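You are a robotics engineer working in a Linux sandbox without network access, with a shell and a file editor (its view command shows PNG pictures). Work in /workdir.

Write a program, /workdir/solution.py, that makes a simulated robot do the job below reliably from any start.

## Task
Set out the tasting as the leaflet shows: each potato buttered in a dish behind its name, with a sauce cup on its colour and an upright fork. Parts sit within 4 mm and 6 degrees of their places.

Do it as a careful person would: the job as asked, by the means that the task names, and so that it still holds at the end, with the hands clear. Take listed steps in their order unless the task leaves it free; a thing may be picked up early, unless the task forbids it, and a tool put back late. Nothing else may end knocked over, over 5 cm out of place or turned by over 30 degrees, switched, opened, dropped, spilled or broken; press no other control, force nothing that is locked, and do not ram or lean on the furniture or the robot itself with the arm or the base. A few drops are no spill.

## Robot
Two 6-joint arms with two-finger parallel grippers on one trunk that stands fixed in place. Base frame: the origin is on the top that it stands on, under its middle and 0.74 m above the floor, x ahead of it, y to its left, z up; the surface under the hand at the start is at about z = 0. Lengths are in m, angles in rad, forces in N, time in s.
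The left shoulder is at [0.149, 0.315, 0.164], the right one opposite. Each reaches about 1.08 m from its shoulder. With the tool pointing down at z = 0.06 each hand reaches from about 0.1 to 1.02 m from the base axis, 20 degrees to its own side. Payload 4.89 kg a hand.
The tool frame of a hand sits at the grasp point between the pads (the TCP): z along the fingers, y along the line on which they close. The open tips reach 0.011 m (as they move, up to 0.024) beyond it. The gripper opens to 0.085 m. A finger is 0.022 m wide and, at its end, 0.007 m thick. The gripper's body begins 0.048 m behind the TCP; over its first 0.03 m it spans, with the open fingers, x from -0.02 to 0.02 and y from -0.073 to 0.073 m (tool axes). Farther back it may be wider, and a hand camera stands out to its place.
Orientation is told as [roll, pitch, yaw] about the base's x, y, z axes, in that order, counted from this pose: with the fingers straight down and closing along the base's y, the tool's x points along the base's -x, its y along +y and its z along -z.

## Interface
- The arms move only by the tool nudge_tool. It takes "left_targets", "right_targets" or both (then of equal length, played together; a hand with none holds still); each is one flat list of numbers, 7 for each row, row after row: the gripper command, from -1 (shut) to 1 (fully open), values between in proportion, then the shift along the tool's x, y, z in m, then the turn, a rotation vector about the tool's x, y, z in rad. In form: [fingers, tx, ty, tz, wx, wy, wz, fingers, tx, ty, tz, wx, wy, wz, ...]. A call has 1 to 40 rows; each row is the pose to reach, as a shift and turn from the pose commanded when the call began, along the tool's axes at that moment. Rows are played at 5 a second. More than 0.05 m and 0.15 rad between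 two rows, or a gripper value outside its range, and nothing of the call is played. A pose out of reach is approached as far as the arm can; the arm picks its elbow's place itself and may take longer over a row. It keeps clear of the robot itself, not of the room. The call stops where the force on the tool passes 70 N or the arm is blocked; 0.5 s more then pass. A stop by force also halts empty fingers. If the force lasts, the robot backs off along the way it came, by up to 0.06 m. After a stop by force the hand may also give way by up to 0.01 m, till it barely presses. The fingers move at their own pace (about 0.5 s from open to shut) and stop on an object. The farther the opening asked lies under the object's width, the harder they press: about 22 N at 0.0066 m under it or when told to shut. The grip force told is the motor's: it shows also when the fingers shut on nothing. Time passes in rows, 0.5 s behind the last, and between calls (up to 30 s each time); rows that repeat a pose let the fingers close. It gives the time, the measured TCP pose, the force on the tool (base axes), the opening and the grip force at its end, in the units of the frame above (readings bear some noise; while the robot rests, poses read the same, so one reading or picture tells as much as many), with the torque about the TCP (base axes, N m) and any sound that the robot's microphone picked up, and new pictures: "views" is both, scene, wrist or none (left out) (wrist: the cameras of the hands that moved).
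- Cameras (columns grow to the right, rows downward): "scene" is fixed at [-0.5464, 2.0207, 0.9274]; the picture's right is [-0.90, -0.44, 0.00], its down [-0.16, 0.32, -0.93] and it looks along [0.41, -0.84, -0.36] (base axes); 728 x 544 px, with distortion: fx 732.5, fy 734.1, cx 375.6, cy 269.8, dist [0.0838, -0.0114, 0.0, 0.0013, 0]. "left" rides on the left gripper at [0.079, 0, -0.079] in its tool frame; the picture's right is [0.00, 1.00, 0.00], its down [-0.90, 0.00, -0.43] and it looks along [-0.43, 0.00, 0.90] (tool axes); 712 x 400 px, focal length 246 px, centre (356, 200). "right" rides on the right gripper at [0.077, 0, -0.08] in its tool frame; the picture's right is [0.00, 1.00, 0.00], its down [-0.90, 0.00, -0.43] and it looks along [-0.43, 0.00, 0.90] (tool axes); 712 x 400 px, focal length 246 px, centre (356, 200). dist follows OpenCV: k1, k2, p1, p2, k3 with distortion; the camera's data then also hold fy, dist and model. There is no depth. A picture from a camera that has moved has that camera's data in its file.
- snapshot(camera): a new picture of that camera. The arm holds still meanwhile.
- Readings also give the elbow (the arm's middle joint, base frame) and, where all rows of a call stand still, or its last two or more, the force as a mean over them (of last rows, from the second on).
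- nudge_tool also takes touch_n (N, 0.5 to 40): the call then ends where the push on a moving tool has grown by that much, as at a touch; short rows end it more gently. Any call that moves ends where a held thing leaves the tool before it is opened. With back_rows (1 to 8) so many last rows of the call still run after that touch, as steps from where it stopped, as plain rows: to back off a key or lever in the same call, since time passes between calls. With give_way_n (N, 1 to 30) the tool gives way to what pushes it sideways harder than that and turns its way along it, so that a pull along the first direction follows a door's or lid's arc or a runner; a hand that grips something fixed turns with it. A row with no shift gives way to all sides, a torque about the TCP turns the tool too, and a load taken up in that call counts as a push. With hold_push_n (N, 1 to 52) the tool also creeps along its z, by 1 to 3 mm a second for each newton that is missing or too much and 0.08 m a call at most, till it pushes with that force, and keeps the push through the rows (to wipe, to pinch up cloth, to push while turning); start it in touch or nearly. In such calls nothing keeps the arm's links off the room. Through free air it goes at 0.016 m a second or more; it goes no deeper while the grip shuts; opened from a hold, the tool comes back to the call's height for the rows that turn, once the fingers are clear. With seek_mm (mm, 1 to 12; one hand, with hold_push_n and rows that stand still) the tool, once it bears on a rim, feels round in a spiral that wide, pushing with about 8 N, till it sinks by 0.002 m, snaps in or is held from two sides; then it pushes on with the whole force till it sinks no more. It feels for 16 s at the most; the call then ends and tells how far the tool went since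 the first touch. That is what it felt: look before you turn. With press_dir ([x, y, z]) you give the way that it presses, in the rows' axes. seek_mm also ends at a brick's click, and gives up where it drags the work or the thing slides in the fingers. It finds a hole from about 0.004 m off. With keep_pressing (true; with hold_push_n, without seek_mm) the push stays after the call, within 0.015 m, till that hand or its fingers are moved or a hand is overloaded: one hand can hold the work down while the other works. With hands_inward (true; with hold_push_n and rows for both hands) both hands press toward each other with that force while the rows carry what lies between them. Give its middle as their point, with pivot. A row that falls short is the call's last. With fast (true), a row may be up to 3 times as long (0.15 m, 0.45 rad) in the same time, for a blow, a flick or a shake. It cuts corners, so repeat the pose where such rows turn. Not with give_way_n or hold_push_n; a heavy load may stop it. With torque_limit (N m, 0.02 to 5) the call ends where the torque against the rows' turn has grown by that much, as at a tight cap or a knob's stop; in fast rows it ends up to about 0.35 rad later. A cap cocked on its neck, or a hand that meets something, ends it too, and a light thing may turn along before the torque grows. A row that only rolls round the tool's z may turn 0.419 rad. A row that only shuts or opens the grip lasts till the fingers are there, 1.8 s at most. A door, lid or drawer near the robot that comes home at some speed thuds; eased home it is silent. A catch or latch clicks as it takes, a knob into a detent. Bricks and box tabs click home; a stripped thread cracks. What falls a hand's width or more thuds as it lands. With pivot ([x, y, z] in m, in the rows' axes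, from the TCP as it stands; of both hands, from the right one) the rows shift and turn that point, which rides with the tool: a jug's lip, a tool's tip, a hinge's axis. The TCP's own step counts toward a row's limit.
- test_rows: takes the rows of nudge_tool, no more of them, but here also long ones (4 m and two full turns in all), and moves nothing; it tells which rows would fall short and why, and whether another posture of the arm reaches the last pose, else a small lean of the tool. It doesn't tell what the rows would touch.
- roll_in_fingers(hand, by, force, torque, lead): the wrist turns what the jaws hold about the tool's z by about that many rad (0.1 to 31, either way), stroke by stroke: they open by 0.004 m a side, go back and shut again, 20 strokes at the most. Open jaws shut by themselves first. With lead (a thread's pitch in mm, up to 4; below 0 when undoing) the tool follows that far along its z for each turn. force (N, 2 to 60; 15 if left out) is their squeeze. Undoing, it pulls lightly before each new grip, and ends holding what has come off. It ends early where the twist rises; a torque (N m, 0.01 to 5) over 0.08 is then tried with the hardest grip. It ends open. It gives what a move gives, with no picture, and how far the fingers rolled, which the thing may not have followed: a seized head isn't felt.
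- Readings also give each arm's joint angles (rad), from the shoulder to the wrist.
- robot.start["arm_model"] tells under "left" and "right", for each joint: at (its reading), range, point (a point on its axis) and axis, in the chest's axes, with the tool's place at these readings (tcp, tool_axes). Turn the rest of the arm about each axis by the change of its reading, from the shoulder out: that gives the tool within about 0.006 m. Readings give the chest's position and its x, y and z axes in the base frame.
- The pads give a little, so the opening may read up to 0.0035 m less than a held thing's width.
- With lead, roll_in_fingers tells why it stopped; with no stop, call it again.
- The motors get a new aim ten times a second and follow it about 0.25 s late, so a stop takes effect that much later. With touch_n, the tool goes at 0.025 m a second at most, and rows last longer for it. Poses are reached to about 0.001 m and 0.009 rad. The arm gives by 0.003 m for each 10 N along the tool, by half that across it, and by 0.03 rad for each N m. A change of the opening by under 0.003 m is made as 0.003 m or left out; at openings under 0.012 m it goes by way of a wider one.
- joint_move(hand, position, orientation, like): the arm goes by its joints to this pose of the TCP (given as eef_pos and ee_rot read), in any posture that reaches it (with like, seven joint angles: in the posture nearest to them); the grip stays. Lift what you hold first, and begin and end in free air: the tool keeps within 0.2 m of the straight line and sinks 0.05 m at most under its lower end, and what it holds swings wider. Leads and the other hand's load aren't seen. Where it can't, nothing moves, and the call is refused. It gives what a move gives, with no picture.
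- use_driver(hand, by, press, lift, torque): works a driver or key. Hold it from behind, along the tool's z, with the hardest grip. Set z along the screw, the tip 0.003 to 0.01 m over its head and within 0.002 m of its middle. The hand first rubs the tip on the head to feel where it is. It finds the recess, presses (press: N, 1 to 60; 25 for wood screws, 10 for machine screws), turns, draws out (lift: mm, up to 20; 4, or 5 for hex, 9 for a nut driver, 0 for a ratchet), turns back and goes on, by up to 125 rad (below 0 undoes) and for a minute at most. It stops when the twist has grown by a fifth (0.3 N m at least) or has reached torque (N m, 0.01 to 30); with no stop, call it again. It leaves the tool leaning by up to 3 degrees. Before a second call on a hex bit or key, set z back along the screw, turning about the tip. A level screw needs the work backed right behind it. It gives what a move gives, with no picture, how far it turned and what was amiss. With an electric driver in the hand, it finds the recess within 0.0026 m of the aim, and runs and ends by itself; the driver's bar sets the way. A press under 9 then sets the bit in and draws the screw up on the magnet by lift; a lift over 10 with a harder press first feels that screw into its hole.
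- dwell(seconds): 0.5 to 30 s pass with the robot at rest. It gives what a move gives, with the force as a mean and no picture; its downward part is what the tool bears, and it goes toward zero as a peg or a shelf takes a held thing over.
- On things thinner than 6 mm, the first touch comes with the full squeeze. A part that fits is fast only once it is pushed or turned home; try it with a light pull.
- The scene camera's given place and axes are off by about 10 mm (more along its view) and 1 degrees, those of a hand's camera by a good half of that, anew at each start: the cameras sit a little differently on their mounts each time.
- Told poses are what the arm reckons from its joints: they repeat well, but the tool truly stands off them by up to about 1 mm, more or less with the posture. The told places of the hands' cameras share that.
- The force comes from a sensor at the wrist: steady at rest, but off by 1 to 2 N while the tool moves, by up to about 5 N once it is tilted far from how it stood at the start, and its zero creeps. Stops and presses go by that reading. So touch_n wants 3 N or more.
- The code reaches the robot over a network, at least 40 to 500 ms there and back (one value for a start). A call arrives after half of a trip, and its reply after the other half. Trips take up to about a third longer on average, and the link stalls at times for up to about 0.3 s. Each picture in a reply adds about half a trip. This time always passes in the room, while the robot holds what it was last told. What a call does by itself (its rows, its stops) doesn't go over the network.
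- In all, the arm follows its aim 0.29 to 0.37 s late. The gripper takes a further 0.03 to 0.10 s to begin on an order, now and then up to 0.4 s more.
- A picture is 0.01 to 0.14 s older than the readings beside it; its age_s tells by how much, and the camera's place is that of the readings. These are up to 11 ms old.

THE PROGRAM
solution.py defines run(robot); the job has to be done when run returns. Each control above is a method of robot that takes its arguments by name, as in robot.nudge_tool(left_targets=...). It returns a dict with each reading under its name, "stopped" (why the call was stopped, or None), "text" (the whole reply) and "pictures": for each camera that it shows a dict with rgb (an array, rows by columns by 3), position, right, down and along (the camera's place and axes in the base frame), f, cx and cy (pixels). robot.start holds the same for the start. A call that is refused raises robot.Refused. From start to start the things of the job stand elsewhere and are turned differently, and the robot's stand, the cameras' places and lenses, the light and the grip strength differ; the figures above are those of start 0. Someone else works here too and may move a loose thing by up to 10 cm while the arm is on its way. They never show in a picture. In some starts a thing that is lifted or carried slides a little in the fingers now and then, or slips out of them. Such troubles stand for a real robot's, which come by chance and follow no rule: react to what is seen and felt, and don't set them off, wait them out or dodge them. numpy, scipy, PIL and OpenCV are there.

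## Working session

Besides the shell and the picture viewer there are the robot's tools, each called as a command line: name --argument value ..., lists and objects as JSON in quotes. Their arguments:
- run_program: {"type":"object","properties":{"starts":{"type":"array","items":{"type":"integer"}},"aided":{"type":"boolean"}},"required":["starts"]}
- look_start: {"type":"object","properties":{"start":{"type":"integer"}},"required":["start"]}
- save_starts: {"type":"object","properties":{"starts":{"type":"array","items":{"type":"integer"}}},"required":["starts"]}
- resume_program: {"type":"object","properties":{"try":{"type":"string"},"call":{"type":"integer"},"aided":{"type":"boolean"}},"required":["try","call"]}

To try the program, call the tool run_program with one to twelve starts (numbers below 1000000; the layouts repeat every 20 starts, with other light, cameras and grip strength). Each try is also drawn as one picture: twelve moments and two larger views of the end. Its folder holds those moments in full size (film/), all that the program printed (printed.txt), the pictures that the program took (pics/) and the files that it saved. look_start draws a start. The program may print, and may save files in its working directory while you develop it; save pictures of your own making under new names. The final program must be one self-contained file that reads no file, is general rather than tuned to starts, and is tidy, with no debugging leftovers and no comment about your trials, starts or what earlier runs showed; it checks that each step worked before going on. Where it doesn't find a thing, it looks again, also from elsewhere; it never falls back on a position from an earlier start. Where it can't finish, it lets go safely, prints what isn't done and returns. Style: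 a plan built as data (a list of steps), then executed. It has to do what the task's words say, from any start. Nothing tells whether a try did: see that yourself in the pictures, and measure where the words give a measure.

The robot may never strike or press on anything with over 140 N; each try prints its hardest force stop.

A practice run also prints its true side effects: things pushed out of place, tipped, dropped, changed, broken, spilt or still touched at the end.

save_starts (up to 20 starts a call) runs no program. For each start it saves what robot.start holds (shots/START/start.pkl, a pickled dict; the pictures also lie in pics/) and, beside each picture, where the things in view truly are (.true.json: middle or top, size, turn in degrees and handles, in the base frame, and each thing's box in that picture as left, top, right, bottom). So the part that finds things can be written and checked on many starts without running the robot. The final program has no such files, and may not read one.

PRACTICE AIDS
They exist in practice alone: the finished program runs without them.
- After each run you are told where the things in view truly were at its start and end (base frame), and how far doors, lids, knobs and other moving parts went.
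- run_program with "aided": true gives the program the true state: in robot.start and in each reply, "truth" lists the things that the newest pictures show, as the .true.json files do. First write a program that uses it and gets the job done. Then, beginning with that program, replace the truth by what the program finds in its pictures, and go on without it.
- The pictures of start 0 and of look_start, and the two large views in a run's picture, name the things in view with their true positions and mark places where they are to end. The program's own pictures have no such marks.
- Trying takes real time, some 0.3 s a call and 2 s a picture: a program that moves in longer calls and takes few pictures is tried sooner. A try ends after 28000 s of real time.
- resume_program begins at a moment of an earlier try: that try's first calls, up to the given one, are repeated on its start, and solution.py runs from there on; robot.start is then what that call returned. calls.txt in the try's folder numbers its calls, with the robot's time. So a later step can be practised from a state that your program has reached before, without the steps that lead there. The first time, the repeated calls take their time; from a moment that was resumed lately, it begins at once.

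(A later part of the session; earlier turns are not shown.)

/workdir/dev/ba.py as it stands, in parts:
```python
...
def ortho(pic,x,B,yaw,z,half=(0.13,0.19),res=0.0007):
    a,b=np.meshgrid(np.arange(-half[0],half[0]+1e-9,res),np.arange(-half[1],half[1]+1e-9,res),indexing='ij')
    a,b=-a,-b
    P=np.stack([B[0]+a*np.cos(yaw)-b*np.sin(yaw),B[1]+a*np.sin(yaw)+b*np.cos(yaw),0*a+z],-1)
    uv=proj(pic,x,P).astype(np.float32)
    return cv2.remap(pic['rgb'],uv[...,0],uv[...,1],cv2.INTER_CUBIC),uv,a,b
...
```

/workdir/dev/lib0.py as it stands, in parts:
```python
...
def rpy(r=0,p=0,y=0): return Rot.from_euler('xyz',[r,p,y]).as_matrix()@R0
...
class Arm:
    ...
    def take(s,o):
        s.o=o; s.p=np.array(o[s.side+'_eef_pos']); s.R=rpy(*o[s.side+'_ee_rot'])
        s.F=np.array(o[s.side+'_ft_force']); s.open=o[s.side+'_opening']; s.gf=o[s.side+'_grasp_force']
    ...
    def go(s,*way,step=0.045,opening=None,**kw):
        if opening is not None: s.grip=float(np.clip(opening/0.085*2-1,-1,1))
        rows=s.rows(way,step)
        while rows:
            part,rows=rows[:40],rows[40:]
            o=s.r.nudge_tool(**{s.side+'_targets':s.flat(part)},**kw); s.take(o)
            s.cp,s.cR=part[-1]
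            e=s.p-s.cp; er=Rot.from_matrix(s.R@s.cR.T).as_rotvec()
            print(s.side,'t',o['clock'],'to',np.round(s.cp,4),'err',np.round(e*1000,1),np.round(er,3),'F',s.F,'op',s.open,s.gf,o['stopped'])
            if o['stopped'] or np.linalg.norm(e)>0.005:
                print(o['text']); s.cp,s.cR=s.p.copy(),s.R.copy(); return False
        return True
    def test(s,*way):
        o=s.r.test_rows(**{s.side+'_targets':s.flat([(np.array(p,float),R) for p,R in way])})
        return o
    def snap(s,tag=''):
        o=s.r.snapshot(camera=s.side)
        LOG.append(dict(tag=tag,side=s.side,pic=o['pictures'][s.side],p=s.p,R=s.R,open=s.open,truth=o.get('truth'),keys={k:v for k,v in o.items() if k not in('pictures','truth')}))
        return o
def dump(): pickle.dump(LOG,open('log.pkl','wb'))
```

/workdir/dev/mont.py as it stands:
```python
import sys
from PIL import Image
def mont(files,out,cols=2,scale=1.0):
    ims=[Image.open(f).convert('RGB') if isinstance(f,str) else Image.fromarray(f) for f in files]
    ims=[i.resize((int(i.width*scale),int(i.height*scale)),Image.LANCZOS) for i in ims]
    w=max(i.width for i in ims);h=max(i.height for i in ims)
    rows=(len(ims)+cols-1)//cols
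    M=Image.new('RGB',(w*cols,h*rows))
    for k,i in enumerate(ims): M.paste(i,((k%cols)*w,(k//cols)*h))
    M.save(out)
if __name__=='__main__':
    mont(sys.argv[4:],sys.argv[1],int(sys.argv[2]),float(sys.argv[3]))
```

```bash
cd /workdir; cat > dev/t1.py <<'E'
from ba import *
from PIL import Image
C=pickle.load(open('dev/cal0.pkl','rb'))
run='004_start2'
L=pickle.load(open(f'runs/{run}/log.pkl','rb'))
b=[t for t in L[0]['truth'] if 'board' in t['name']][0]
S=[]
for l in L:
    if l['tag']=='board':
        o=ortho(l['pic'],C[run,l['side']],b['centre'],np.radians(b['yaw']+90),0.024,res=0.00025)
        im=o[0].astype(np.float32); im[im.max(2)==0]=np.nan; S.append(im)
m=np.nanmedian(S,0); m=np.clip(m*1.3,0,255).astype(np.uint8)
for k in range(0,m.shape[0],40): m[k,::8]=(0,255,0)
for k in range(0,m.shape[1],40): m[::8,k]=(0,255,0)
m[520,::2]=255;m[::2,760]=255
Image.fromarray(m).save('dev/m1.png')
E
PYTHONPATH=dev python3 dev/t1.py
```

```text
Traceback (most recent call last):
  File "/workdir/dev/t1.py", line 1, in <module>
    from ba import *
  File "/workdir/dev/ba.py", line 1, in <module>
    import pickle,sys,numpy as np,cv2
ModuleNotFoundError: No module named 'cv2'
```

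View /workdir/dev/m1.png

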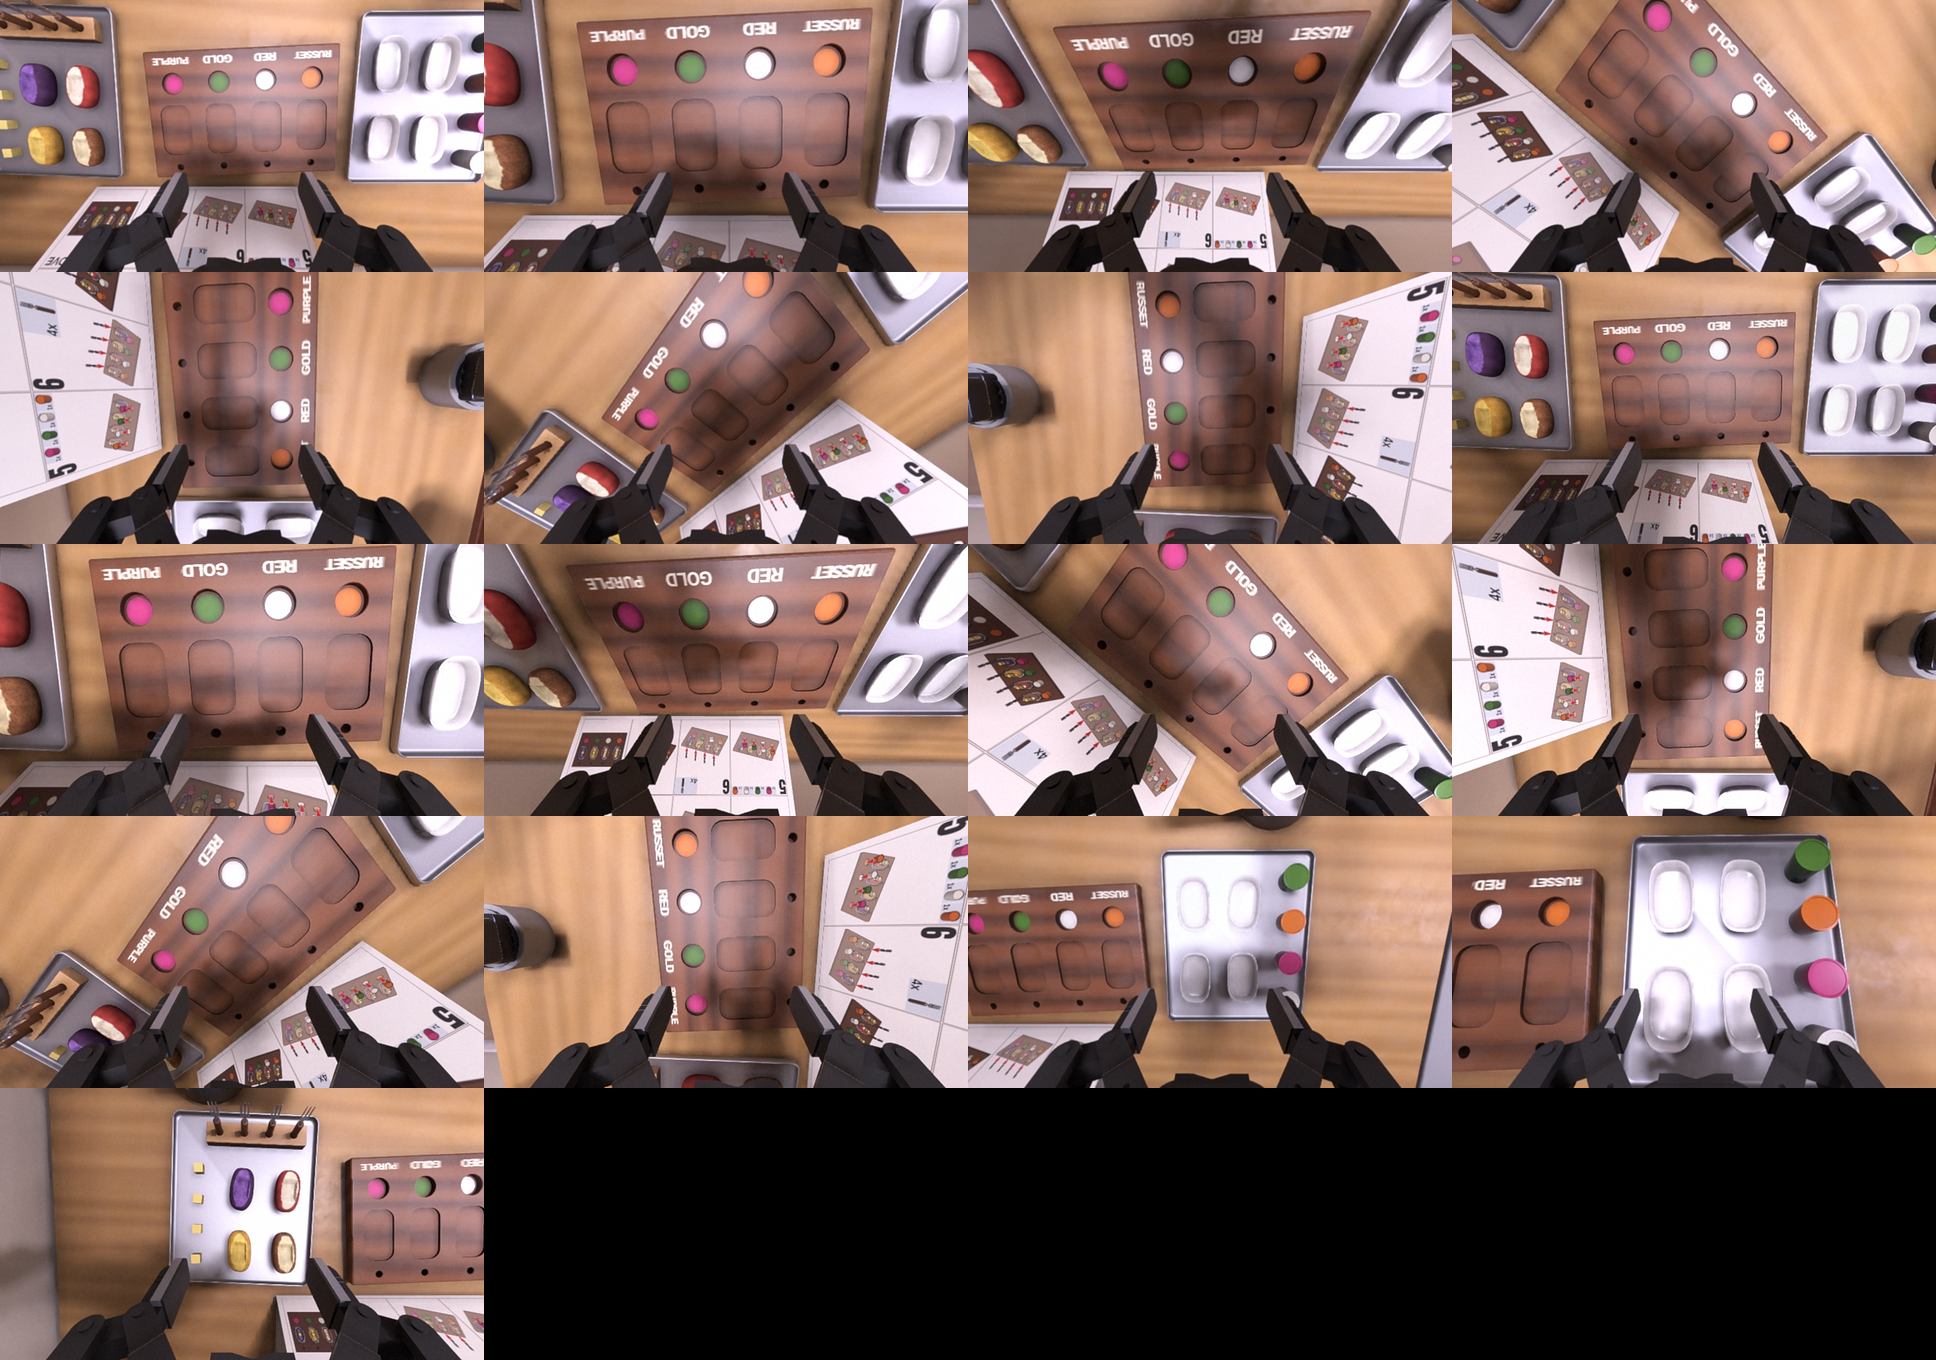

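```bash
cd /workdir; rm dev/m1.png; python3 dev/t1.py
```

```text
(no output)
```

View /workdir/dev/m1.png

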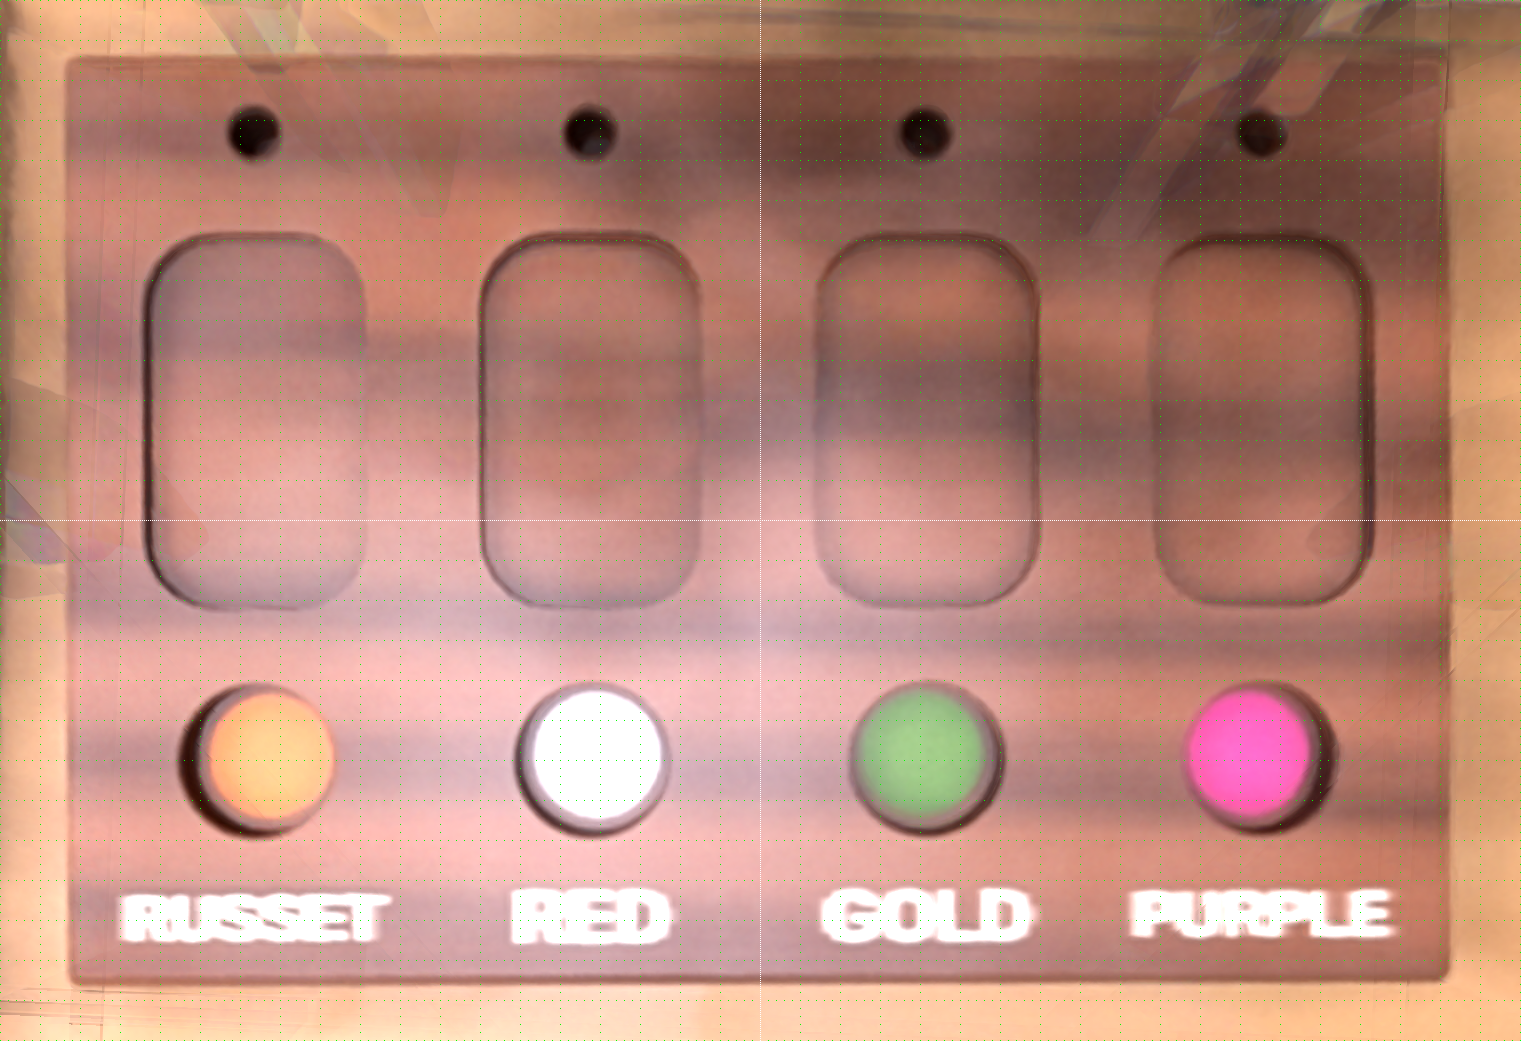

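```bash
cd /workdir; cat > dev/e3.py <<'E'
import builtins
_f=open('out.txt','w')
def print(*a): builtins.print(*a,file=_f,flush=True)
def tip(o): return 0.011+np.sqrt(0.057**2-(o/2-0.0055)**2)-0.0434
def run(robot):
    L=Arm(robot,'left'); R=Arm(robot,'right')
    B=np.array([0.351,0.0153]); by=np.radians(2.0)
    def bp(a,b): return B+np.array([a*np.cos(by)-b*np.sin(by),a*np.sin(by)+b*np.cos(by)])
    cols=[.126,.042,-.042,-.126]
    def move(A,tag,xy,yaw,z0,goal,z1,w,low,tilt,gyaw=0,squeeze=0.01,clear=0.02,lift=0.07,rel=0.008,mid=None):
        Q=rpy(0,tilt,np.radians(yaw)+gyaw); Q2=rpy(0,tilt,by+gyaw)
        h=low+0.011*abs(np.sin(tilt)); mid=h+0.004 if mid is None else mid
        def tcp(xy,z,Q): return np.array([*xy,z+mid])-Q[:,2]*(tip(w)-(mid-h)/np.cos(tilt))
        p=tcp(xy,z0,Q); q=tcp(goal,z1,Q2); up=np.array([0,0,1.])
        print('==',tag)
        A.go(([*A.cp[:2],max(A.cp[2],p[2]+lift)],None),(p+up*lift,Q),opening=w+clear); A.snap(tag+' over')
        if not A.go((p,Q),step=0.02): return
        A.snap(tag+' at')
        for s in ([0.0,0.004,squeeze] if squeeze>0.0041 and tag.endswith('0') else [squeeze]): A.go((p,Q),opening=w-s)
        A.go((p+up*lift,Q),step=0.02)
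        A.go(([*q[:2],p[2]+lift],Q2),(q+up*0.03,Q2),step=0.03); A.snap(tag+' held')
        A.go((q-up*0.012,Q2),step=0.002,touch_n=3); print('touch at',A.p[2]-q[2]+z1)
        A.snap(tag+' down')
        A.go((A.cp,None),opening=w+rel)
        A.go((A.cp+up*0.07,None),step=0.02); o=A.snap(tag+' after')
        for t in o['truth']:
            if np.linalg.norm(np.array(t['centre'][:2])-goal)<0.02: print('   goal',goal,t)
    try:
        L.go(([0.42,0.35,0.3],rpy(0,0,0)))
        R.go(([0.42,-0.35,0.3],rpy(0,0,0)))
        for k,(x,y,yaw,t) in enumerate([(0.263,0.282,2,0),(0.399,0.282,-1,0),(0.263,0.372,-3,0.35),(0.399,0.372,2,0.35)]):
            move(L,f'dish{k}',(x,y),yaw,0.004,bp(.025,cols[3-k]),0.019,0.058,0.007,t)
        L.go(([0.38,0.35,0.2],rpy(0,0,0)))
        for k,(x,y,yaw,t,s) in enumerate([(0.413,-0.283,2,0,0.01),(0.301,-0.278,-5,0,0.004),(0.41,-0.365,0,0,0.002),(0.298,-0.36,-7,0.2,0.004)]):
            move(R,f'potato{k}',(x,y),yaw,0.004,bp(.025,cols[k]),0.022,0.044,0.016,t,squeeze=s)
        for k,(x,y,yaw,t,g,s) in enumerate([(0.257,-0.44,1,0.4,0,0.01),(0.313,-0.442,-6,0.0,1.57,0.004),(0.369,-0.444,-1,0,0,0.002),(0.425,-0.446,3,0,0,0.004)]):
            move(R,f'butter{k}',(x,y),yaw,0.004,bp(.025,cols[k]),0.047,0.017,0.009,t,g,squeeze=s,lift=0.09,rel=0.006)
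        R.go(([0.38,-0.3,0.2],rpy(0,0,0)))
        for k,(x,y,t) in [(1,(0.439,0.452,0)),(3,(0.367,0.452,0.3)),(0,(0.295,0.452,0.3)),(2,(0.223,0.452,0.55))]:
            move(L,f'cup{k}',(x,y),0,0.004,bp(-.06,cols[k]),0.016,0.041,0.016,t,mid=0.03)
        L.go(([0.3,0.1,0.2],None),([0.38,0.45,0.2],rpy(0,0,0)))
        F=[(0.2015,-0.268),(0.2,-0.312),(0.198,-0.356),(0.1965,-0.400)]
        for f in F+[(0.18,-0.42),(0.18,-0.46),(0.18,-0.36)]:
            for t in (0.5,0.65,0.8,1.0):
                Q=rpy(0,t,1.57)
                print(f,t,R.test(([0.3,-0.25,0.2],Q),([*f,0.13],Q),([*f,0.05],Q))['text'][:130])
        for k,f in enumerate(F):
            move(R,f'fork{k}',f,-2,0.008,bp(.097,cols[3-k]),0.004,0.012,0.024,0.8,1.5708,mid=0.042,lift=0.09)
        R.go(([0.38,0,0.2],None),([0.38,0,0.2],rpy(0,0.3,0))); R.snap('end')
    finally: dump()
E
cat dev/lib0.py dev/e3.py | sed "s/print(o\['text'\]); //" > solution.py
```

```text
(no output)
```

run_program --starts '[2]' --aided true

```text
start 2: the program ran to its end; ended at 481 s after 305 calls; force stops 0; side effects: tb butter0 broken; tb cup1 broken; tb butter2 broken; tb cup3 broken; picture: runs/005_start2/film.png
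truly, at the start (base frame, m): tasting board middle [0.351, 0.015, 0.012], turned -88.0 degrees; oval dish middle [0.263, 0.282, 0.013], turned -88.0 degrees; baked russet potato middle [0.413, -0.283, 0.021], turned 2.0 degrees; butter cube middle [0.257, -0.44, 0.013], turned -89.0 degrees; orange sauce cup middle [0.295, 0.452, 0.021], turned -90.0 degrees; tasting fork middle [0.202, -0.268, 0.055], turned -92.0 degrees; oval dish middle [0.263, 0.372, 0.013], turned -93.0 degrees; baked red potato middle [0.301, -0.278, 0.021], turned -5.0 degrees; butter cube middle [0.313, -0.442, 0.013], turned -96.0 degrees; white sauce cup middle [0.439, 0.452, 0.021], turned -90.0 degrees; tasting fork middle [0.2, -0.312, 0.055], turned -92.0 degrees; oval dish middle [0.399, 0.282, 0.013], turned -91.0 degrees; baked gold potato middle [0.41, -0.365, 0.021], turned 0.0 degrees; butter cube middle [0.369, -0.444, 0.013], turned -91.0 degrees; green sauce cup middle [0.223, 0.452, 0.021], turned -90.0 degrees; tasting fork middle [0.198, -0.356, 0.055], turned -92.0 degrees
truly, at the end (base frame, m): tasting board middle [0.351, 0.015, 0.012], turned -88.0 degrees; oval dish middle [0.38, -0.11, 0.029], turned -88.0 degrees; baked russet potato middle [0.372, 0.142, 0.042], turned 2.0 degrees; butter cube middle [0.373, 0.142, 0.062], turned -88.0 degrees; orange sauce cup middle [0.286, 0.138, 0.033], turned -89.0 degrees; tasting fork middle [0.453, -0.107, 0.055], turned -89.0 degrees; oval dish middle [0.373, 0.058, 0.029], turned -88.0 degrees; baked red potato middle [0.374, 0.058, 0.042], turned 1.0 degrees; butter cube middle [0.374, 0.058, 0.062], turned -88.0 degrees; white sauce cup middle [0.289, 0.055, 0.033], turned -88.0 degrees; tasting fork middle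 [0.449, -0.023, 0.055], turned -81.0 degrees; oval dish middle [0.377, -0.027, 0.029], turned -88.0 degrees; baked gold potato middle [0.376, -0.026, 0.042], turned 1.0 degrees; butter cube middle [0.369, -0.444, 0.013], turned -91.0 degrees; green sauce cup middle [0.293, -0.029, 0.033], turned -94.0 degrees; tasting fork middle [0.446, 0.061, 0.055], turned -89.0 degrees
```

```bash
cd /workdir; python3 - <<'E'
import re
for l in open('runs/005_start2/out.txt'):
    m=re.match(r'(\w+) t ([\d.]+) to \[(.*?)\] err \[(.*?)\] \[(.*?)\] F \[(.*?)\] op ([\d.]+) ([\d.]+) (.*)',l)
    if m: print(f"[z{float(m[3].split()[2])*1000:.0f} Fz{m[6].split()[2]} o{float(m[7])*1000:.1f} g{m[8]}{'' if m[9]=='None' else ' '+m[9][:50]}]",end='')
    elif 'goal' in l:
        d=eval(l[l.index('{'):]); print('\n   ',l[8:l.index('{')],d['name'],d['centre'],d['yaw'],d['tilt'],d['foot_top_z'],end='')
    elif l.startswith('touch'): print(l.strip()[:15],end='')
    else: print('\n'+l.strip()[:110],end=' ')
E
```

```text
[z300 Fz0.3 o85.2 g0.0][z300 Fz0. o85.2 g0.1]
== dish0 [z100 Fz0.5 o78.4 g0.0][z30 Fz0.6 o78.4 g0.1][z30 Fz0.7 o58.4 g0.0][z30 Fz1. o58.0 g19.6][z30 Fz1. o58.0 g34.2][z100 Fz-1. o58.0 g34.4][z76 Fz-0.1 o58.0 g34.4][z34 Fz1. o58.0 g33.9 stopped in row 17 (left hand): the force on the to]touch at 0.0229[z50 Fz0.7 o66.8 g0.1][z120 Fz0. o66.8 g0.1]
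    [ 0.38038211 -0.10975076]  oval dish [0.38, -0.11, 0.029] -88.0 0 [0.02, 0.037]
== dish1 [z100 Fz0.1 o78.8 g0.2][z30 Fz0. o78.8 g0.1][z30 Fz0.7 o57.6 g27.9][z100 Fz-1.1 o57.6 g28.2][z76 Fz-0.1 o57.6 g35.0][z34 Fz0.3 o57.6 g33.9 stopped in row 16 (left hand): the force on the to]touch at 0.0227[z49 Fz0.5 o66.4 g0.1][z119 Fz0.1 o66.4 g0.0]
    [ 0.37745055 -0.02580193]  oval dish [0.377, -0.027, 0.029] -88.0 0 [0.02, 0.037]
== dish2 [z103 Fz0.4 o78.4 g0.1][z33 Fz0.6 o78.4 g0.0][z33 Fz1.5 o58.0 g29.0][z103 Fz-0.6 o58.0 g28.8][z78 Fz0.1 o58.0 g29.1][z36 Fz0.8 o58.0 g29.4 stopped in row 17 (left hand): the force on the to]touch at 0.0190[z48 Fz0.8 o66.8 g0.1][z118 Fz-0.1 o66.8 g0.0]
    [0.37451899 0.0581469 ]  oval dish [0.373, 0.058, 0.029] -88.0 0 [0.02, 0.037]
== dish3 [z103 Fz0.4 o78.8 g0.0][z33 Fz1. o78.8 g0.0][z33 Fz1. o58.0 g31.4][z103 Fz-1. o58.0 g31.2][z78 Fz-0.3 o58.0 g31.4][z36 Fz0.9 o58.0 g31.0 stopped in row 17 (left hand): the force on the to]touch at 0.0199[z49 Fz0.6 o66.8 g0.1][z119 Fz-0.3 o66.8 g0.0][z200 Fz0.3 o66.8 g0.0]
== potato0 [z112 Fz0.3 o64.0 g0.0][z42 Fz0.2 o64.0 g0.0][z42 Fz-0.1 o43.9 g0.1][z42 Fz2. o41.6 g3.7][z42 Fz-0.2 o38.7 g21.3][z112 Fz-1.2 o38.7 g21.4][z90 Fz-0.7 o38.7 g22.2][z48 Fz0.3 o38.7 g21.0 stopped in row 16 (right hand): the force on the t]touch at 0.0253[z64 Fz-0.1 o51.6 g0.1][z134 Fz-0.8 o51.6 g0.1]
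    [0.37158743 0.14209573]  baked russet potato [0.372, 0.142, 0.042] 2.0 0 [0.025, 0.06]
== potato1 [z112 Fz0. o63.6 g0.0][z42 Fz0.2 o63.6 g0.1][z42 Fz3.5 o42.0 g9.1][z112 Fz-1.2 o42.0 g8.5][z90 Fz-0.5 o42.0 g8.4][z48 Fz0.8 o42.0 g8.0 stopped in row 15 (right hand): the force on the t]touch at 0.0258[z64 Fz0.2 o52.4 g0.1][z134 Fz-0.4 o52.4 g0.0]
    [0.37451899 0.0581469 ]  oval dish [0.373, 0.058, 0.029] -88.0 0 [0.02, 0.037]
    [0.37451899 0.0581469 ]  baked red potato [0.374, 0.058, 0.042] 1.0 0 [0.025, 0.06]
== potato2 [z112 Fz-0.2 o64.4 g0.0][z42 Fz0.5 o64.4 g0.1][z42 Fz1.1 o42.0 g5.0][z112 Fz-1.8 o42.0 g5.3][z90 Fz-0.5 o42.0 g4.7][z48 Fz0.1 o42.0 g5.5 stopped in row 16 (right hand): the force on the t]touch at 0.0242[z62 Fz0.4 o52.4 g0.1][z132 Fz-0.8 o52.4 g0.0]
    [ 0.37745055 -0.02580193]  oval dish [0.377, -0.027, 0.029] -88.0 0 [0.02, 0.037]
    [ 0.37745055 -0.02580193]  baked gold potato [0.376, -0.026, 0.042] 1.0 0 [0.025, 0.06]
== potato3 [z114 Fz-0.5 o64.4 g0.0][z44 Fz-0.1 o64.4 g0.0][z44 Fz-0.1 o40.8 g5.3][z114 Fz-1.8 o40.8 g5.5][z92 Fz-0.6 o40.8 g5.2][z50 Fz-0.3 o40.8 g5.2 stopped in row 16 (right hand): the force on the t]touch at 0.0256[z66 Fz0. o52.4 g0.0][z136 Fz-1.1 o52.4 g0.1]
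    [ 0.38038211 -0.10975076]  oval dish [0.38, -0.11, 0.029] -88.0 0 [0.02, 0.037]
== butter0 [z130 Fz-1.4 o37.6 g0.1][z40 Fz-0.2 o37.6 g0.1][z40 Fz-0.3 o16.8 g1.4][z40 Fz-0.8 o15.2 g8.4][z40 Fz-0.4 o11.6 g20.9][z130 Fz-1. o11.6 g21.1][z113 Fz-0.3 o11.6 g20.8][z71 Fz-0.7 o11.6 g21.5 stopped in row 13 (right hand): the force on the t]touch at 0.0560[z92 Fz-0.8 o22.7 g0.0][z162 Fz-1.6 o22.7 g0.0]
    [0.37158743 0.14209573]  baked russet potato [0.372, 0.142, 0.042] 2.0 0 [0.025, 0.06]
    [0.37158743 0.14209573]  butter cube [0.373, 0.142, 0.062] -88.0 0 [0.053, 0.07]
== butter1 [z128 Fz-0.5 o36.8 g0.1][z38 Fz-0.1 o36.8 g0.1][z38 Fz-0.2 o15.6 g14.2][z128 Fz-0.2 o15.6 g13.9][z110 Fz0. o15.6 g13.8][z68 Fz1.6 o15.6 g14.0 stopped in row 14 (right hand): the force on the t]touch at 0.0550[z89 Fz0.3 o22.7 g0.1][z159 Fz-0.8 o22.7 g0.0]
    [0.37451899 0.0581469 ]  oval dish [0.373, 0.058, 0.029] -88.0 0 [0.02, 0.037]
    [0.37451899 0.0581469 ]  baked red potato [0.374, 0.058, 0.042] 1.0 0 [0.025, 0.06]
    [0.37451899 0.0581469 ]  butter cube [0.374, 0.058, 0.062] -88.0 0 [0.053, 0.07]
== butter2 [z128 Fz0.1 o36.8 g0.0][z38 Fz0.1 o36.8 g0.0][z38 Fz0. o14.8 g0.1 stopped in row 1 (right hand): the held thing left][z128 Fz-0.6 o14.8 g0.0][z110 Fz-0.4 o14.8 g0.1][z68 Fz0.8 o14.8 g0.0 stopped in row 16 (right hand): the force on the t]touch at 0.0502[z84 Fz0.5 o22.7 g0.0][z154 Fz-0.8 o22.7 g0.0]
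    [ 0.37745055 -0.02580193]  oval dish [0.377, -0.027, 0.029] -88.0 0 [0.02, 0.037]
    [ 0.37745055 -0.02580193]  baked gold potato [0.376, -0.026, 0.042] 1.0 0 [0.025, 0.06]
== butter3 [z128 Fz0.2 o36.8 g0.1][z38 Fz0.4 o36.8 g0.1][z38 Fz0.2 o15.6 g14.9][z128 Fz-0.8 o15.6 g14.6][z110 Fz0.2 o15.6 g14.0][z68 Fz0.4 o15.6 g15.2 stopped in row 15 (right hand): the force on the t]touch at 0.0521[z86 Fz-0.5 o23.1 g0.0][z156 Fz-0.5 o23.1 g0.2]
    [ 0.38038211 -0.10975076]  oval dish [0.38, -0.11, 0.029] -88.0 0 [0.02, 0.037][z200 Fz-0.2 o23.1 g0.1]
== cup1 [z113 Fz0. o61.6 g0.1][z43 Fz0.2 o61.6 g0.0][z43 Fz3.1 o35.6 g19.7][z113 Fz-0.6 o35.6 g20.6][z85 Fz0.5 o35.6 g20.5][z43 Fz0.2 o35.6 g20.2 stopped in row 17 (left hand): the force on the to]touch at 0.0171[z56 Fz0.1 o49.1 g0.1][z126 Fz-0.3 o49.1 g0.0]
    [0.28957077 0.05518044]  white sauce cup [0.289, 0.055, 0.033] -88.0 0 [0.016, 0.05]
== cup3 [z115 Fz0.5 o61.2 g0.0][z45 Fz0.3 o61.2 g0.1][z45 Fz3.7 o34.8 g14.6][z115 Fz-0.7 o34.8 g14.1][z87 Fz0.2 o34.8 g13.8][z45 Fz0. o34.8 g14.9 stopped in row 14 (left hand): the force on the to]touch at 0.0222[z63 Fz0.3 o49.1 g0.0][z133 Fz0.2 o49.1 g0.2]
== cup0 [z115 Fz0.1 o61.2 g0.1][z45 Fz0.4 o61.2 g0.0][z45 Fz1. o41.2 g0.1][z45 Fz1.3 o39.6 g9.8][z45 Fz4.4 o37.2 g31.3][z115 Fz-0.6 o37.2 g31.1][z87 Fz-0.2 o37.2 g32.0][z45 Fz0.1 o37.2 g31.2 stopped in row 13 (left hand): the force on the to]touch at 0.0237[z65 Fz0.5 o49.1 g0.1][z135 Fz0. o49.7 g0.0]
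    [0.28663921 0.13912927]  orange sauce cup [0.286, 0.138, 0.033] -89.0 0 [0.016, 0.05]
== cup2 [z115 Fz0.3 o61.6 g0.0][z45 Fz0.3 o61.2 g0.1][z45 Fz5. o36.4 g20.5][z115 Fz-0.3 o36.4 g21.6][z87 Fz0.3 o36.4 g22.0][z45 Fz0.7 o36.4 g21.4 stopped in row 18 (left hand): the force on the to]touch at 0.0160[z57 Fz0.2 o48.8 g0.0][z127 Fz-0.1 o48.8 g0.0]
    [ 0.29250233 -0.02876838]  green sauce cup [0.293, -0.029, 0.033] -94.0 0 [0.016, 0.05][z200 Fz0.4 o48.8 g0.0]
(0.2015, -0.268) 0.5 every row is in reach 
(0.2015, -0.268) 0.65 every row is in reach 
(0.2015, -0.268) 0.8 every row is in reach 
(0.2015, -0.268) 1.0 every row is in reach 
(0.2, -0.312) 0.5 every row is in reach 
(0.2, -0.312) 0.65 every row is in reach 
(0.2, -0.312) 0.8 every row is in reach 
(0.2, -0.312) 1.0 every row is in reach 
(0.198, -0.356) 0.5 right hand would fall short: row 3 (row 3: the arm would meet the robot's body; short by 0 
(0.198, -0.356) 0.65 every row is in reach 
(0.198, -0.356) 0.8 every row is in reach 
(0.198, -0.356) 1.0 every row is in reach 
(0.1965, -0.4) 0.5 right hand would fall short: row 2, 3 (row 2: the arm would meet the robot's body; short by 
(0.1965, -0.4) 0.65 right hand would fall short: row 3 (row 3: the arm would meet the robot's body; short by 0 
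(0.1965, -0.4) 0.8 right hand would fall short: row 3 (row 3: the arm would meet the robot's body; short by 0. 
(0.1965, -0.4) 1.0 every row is in reach 
(0.18, -0.42) 0.5 right hand would fall short: row 2, 3 (row 2: the arm would meet the robot's body; short by  
(0.18, -0.42) 0.65 right hand would fall short: row 2, 3 (row 2: the arm would meet the robot's body; short by 
(0.18, -0.42) 0.8 right hand would fall short: row 2, 3 (row 2: the arm would meet the robot's body; short by  
(0.18, -0.42) 1.0 right hand would fall short: row 2, 3 (row 2: the arm would meet the robot's body; short by  
(0.18, -0.46) 0.5 right hand would fall short: row 2, 3 (row 2: the arm would meet the robot's body; short by  
(0.18, -0.46) 0.65 right hand would fall short: row 2, 3 (row 2: the arm would meet the robot's body; short by 
(0.18, -0.46) 0.8 right hand would fall short: row 2, 3 (row 2: the arm would meet the robot's body; short by  
(0.18, -0.46) 1.0 right hand would fall short: row 2, 3 (row 2: the arm would meet the robot's body; short by  
(0.18, -0.36) 0.5 right hand would fall short: row 3 (row 3: the arm would meet the robot's body; short by 0.0 
(0.18, -0.36) 0.65 right hand would fall short: row 3 (row 3: the arm would meet the robot's body; short by 0. 
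(0.18, -0.36) 0.8 every row is in reach 
(0.18, -0.36) 1.0 every row is in reach 
== fork0 [z147 Fz-0.3 o32.0 g0.0][z57 Fz0.3 o32.0 g0.0][z57 Fz-0.3 o12.0 g0.0][z57 Fz0.1 o11.6 g18.6][z57 Fz0. o11.6 g19.4][z147 Fz-0.7 o11.6 g19.2][z83 Fz0.1 o11.6 g19.2][z41 Fz0.3 o11.6 g19.4 stopped in row 16 (right hand): the force on the t]touch at 0.0081[z57 Fz-0.3 o20.4 g0.1][z127 Fz-0.9 o20.4 g0.1]
    [ 0.45233825 -0.10723799]  tasting fork [0.453, -0.107, 0.055] -89.0 0 [0.008, 0.102]
== fork1 [z147 Fz-0.9 o32.4 g0.1][z57 Fz-0.2 o32.4 g0.1][z57 Fz-0.5 o11.2 g25.7][z147 Fz-0.9 o11.2 g25.5][z83 Fz-0.6 o11.2 g25.4][z41 Fz-0.8 o11.2 g24.5 stopped in row 9 (right hand): the force on the to]touch at 0.0206[z70 Fz-0.2 o20.0 g0.1][z140 Fz-0.4 o20.0 g0.1]
    [ 0.44940669 -0.02328916]  tasting fork [0.449, -0.023, 0.055] -81.0 0 [0.008, 0.102]
== fork2 [z147 Fz-0.6 o32.0 g0.1][z57 Fz0.6 o32.0 g0.0][z57 Fz0.2 o11.6 g27.9][z147 Fz-0.8 o11.6 g28.0][z83 Fz-0.2 o11.6 g27.5][z41 Fz1.2 o11.6 g27.6 stopped in row 16 (right hand): the force on the t]touch at 0.0087[z58 Fz0.3 o20.4 g0.1][z128 Fz-1.1 o20.4 g0.1]
    [0.44647513 0.06065967]  tasting fork [0.446, 0.061, 0.055] -89.0 0 [0.008, 0.102]
== fork3 [z147 Fz0.1 o32.4 g0.1][z57 Fz0.2 o32.4 g0.0][z57 Fz0.6 o11.6 g25.9][z147 Fz-0.7 o11.6 g26.2][z83 Fz0.1 o11.6 g26.1][z41 Fz0.9 o11.6 g26.6 stopped in row 17 (right hand): the force on the t]touch at 0.0081[z57 Fz0. o20.0 g0.0][z127 Fz-0.4 o20.0 g0.0][z200 Fz-0.8 o20.0 g0.1]
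```

View /workdir/runs/005_start2/film.png

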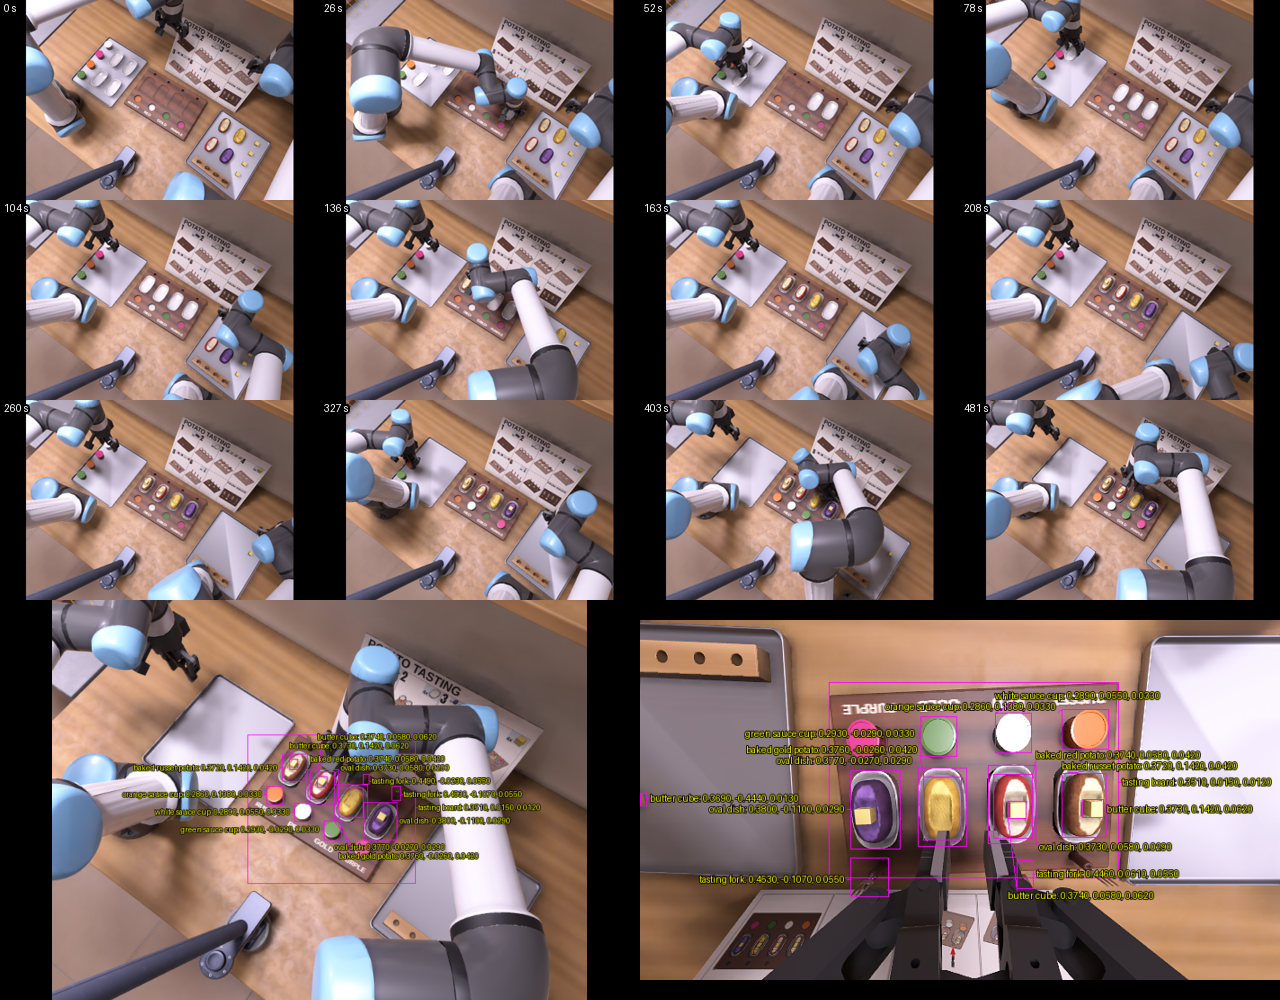

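```bash
cd /workdir; python3 - <<'E'
import pickle,sys
sys.path.insert(0,'dev')
from mont import mont
L={l['tag']:l for l in pickle.load(open('runs/005_start2/log.pkl','rb'))}
ims=[]
for n in ('dish2','potato1','butter2','butter0','cup1','fork1'):
    for s in ('over','at','held','down','after'):
        ims.append(L[n+' '+s]['pic']['rgb'][110:390,206:506])
mont(ims,'dev/m1.png',5,1.2)
E
cat > dev/e4.py <<'E'
import builtins
_f=open('out.txt','w')
def print(*a): pass
def say(*a,**k): builtins.print(*a,file=_f,flush=True,**k)
def tip(o): return 0.011+np.sqrt(0.057**2-(o/2-0.0055)**2)-0.0434
def run(robot):
    L=Arm(robot,'left'); R=Arm(robot,'right')
    def move(A,tag,xy,yaw,z0,w,low,tilt,seqs,mid=None):
        Q=rpy(0,tilt,np.radians(yaw))
        h=low+0.011*abs(np.sin(tilt)); mid=h+0.004 if mid is None else mid
        p=np.array([*xy,z0+mid])-Q[:,2]*(tip(w)-(mid-h)/np.cos(tilt)); up=np.array([0,0,1.])
        say('==',tag)
        A.go(([*A.cp[:2],max(A.cp[2],p[2]+.06)],None),(p+up*.06,Q),opening=w+0.012)
        if not A.go((p,Q),step=0.02): return
        for seq in seqs:
            for s in seq:
                A.go((p,Q),opening=s/1000); say(f'{s}->{A.open*1000:.1f}/{A.gf}{"!" if A.o["stopped"] else ""}',end=' ')
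            A.go((p+up*0.002,Q),(p+up*0.002,Q),(p+up*0.002,Q)); 
            o=robot.dwell(seconds=1.0); A.take(o)
            say(f'| up {A.open*1000:.1f}/{A.gf}',[(t['size'],t['foot_top_z']) for t in o['truth'] if np.linalg.norm(np.array(t['centre'][:2])-xy)<0.02])
            A.go((p,Q)); A.go((p,Q),opening=w+0.012)
    L.go(([0.42,0.35,0.3],rpy(0,0,0)))
    R.go(([0.42,-0.35,0.3],rpy(0,0,0)))
    move(R,'b0',(0.257,-0.44),1,0.004,0.017,0.007,0.4,[(20,16.5),(20,16.5),(19.5,16),(19.5,16),(19.5,16)])
    move(R,'b1',(0.313,-0.442),-6,0.004,0.017,0.007,0.2,[(19,15.5)]*4)
    move(R,'b2',(0.369,-0.444),-1,0.004,0.017,0.007,0,[(19.5,16)]*2+[(18.5,15)]*3)
    move(R,'b3',(0.425,-0.446),3,0.004,0.017,0.007,0,[(20,16.5,16,15.5,15),(18,14.5),(18,14)])
    move(R,'p0',(0.413,-0.283),2,0.004,0.044,0.014,0,[(46.5,43),(45.5,42),(45,41),(45,41),(44,40)])
    move(R,'p1',(0.301,-0.278),-5,0.004,0.044,0.014,0.2,[(46.5,43),(45.5,42),(45,41),(45,41),(44,40)])
    move(R,'p2',(0.41,-0.365),0,0.004,0.044,0.014,0.2,[(46.5,43),(45.5,42),(45,41),(45,41),(44,40)])
    move(L,'c1',(0.439,0.452),0,0.004,0.041,0.016,0,[(43.5,40)]*2+[(42.5,39)]*2,mid=.03)
    move(L,'c3',(0.367,0.452),0,0.004,0.041,0.016,0.3,[(42,38)]*3,mid=.03)
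    move(L,'c0',(0.295,0.452),0,0.004,0.041,0.016,0.3,[(43,39.5)]*2+[(42,37)]*2,mid=.03)
    for A in(L,R): A.go((A.cp+[0,0,.1],None))
E
cat dev/lib0.py dev/e4.py > solution.py
```

```text
(no output)
```

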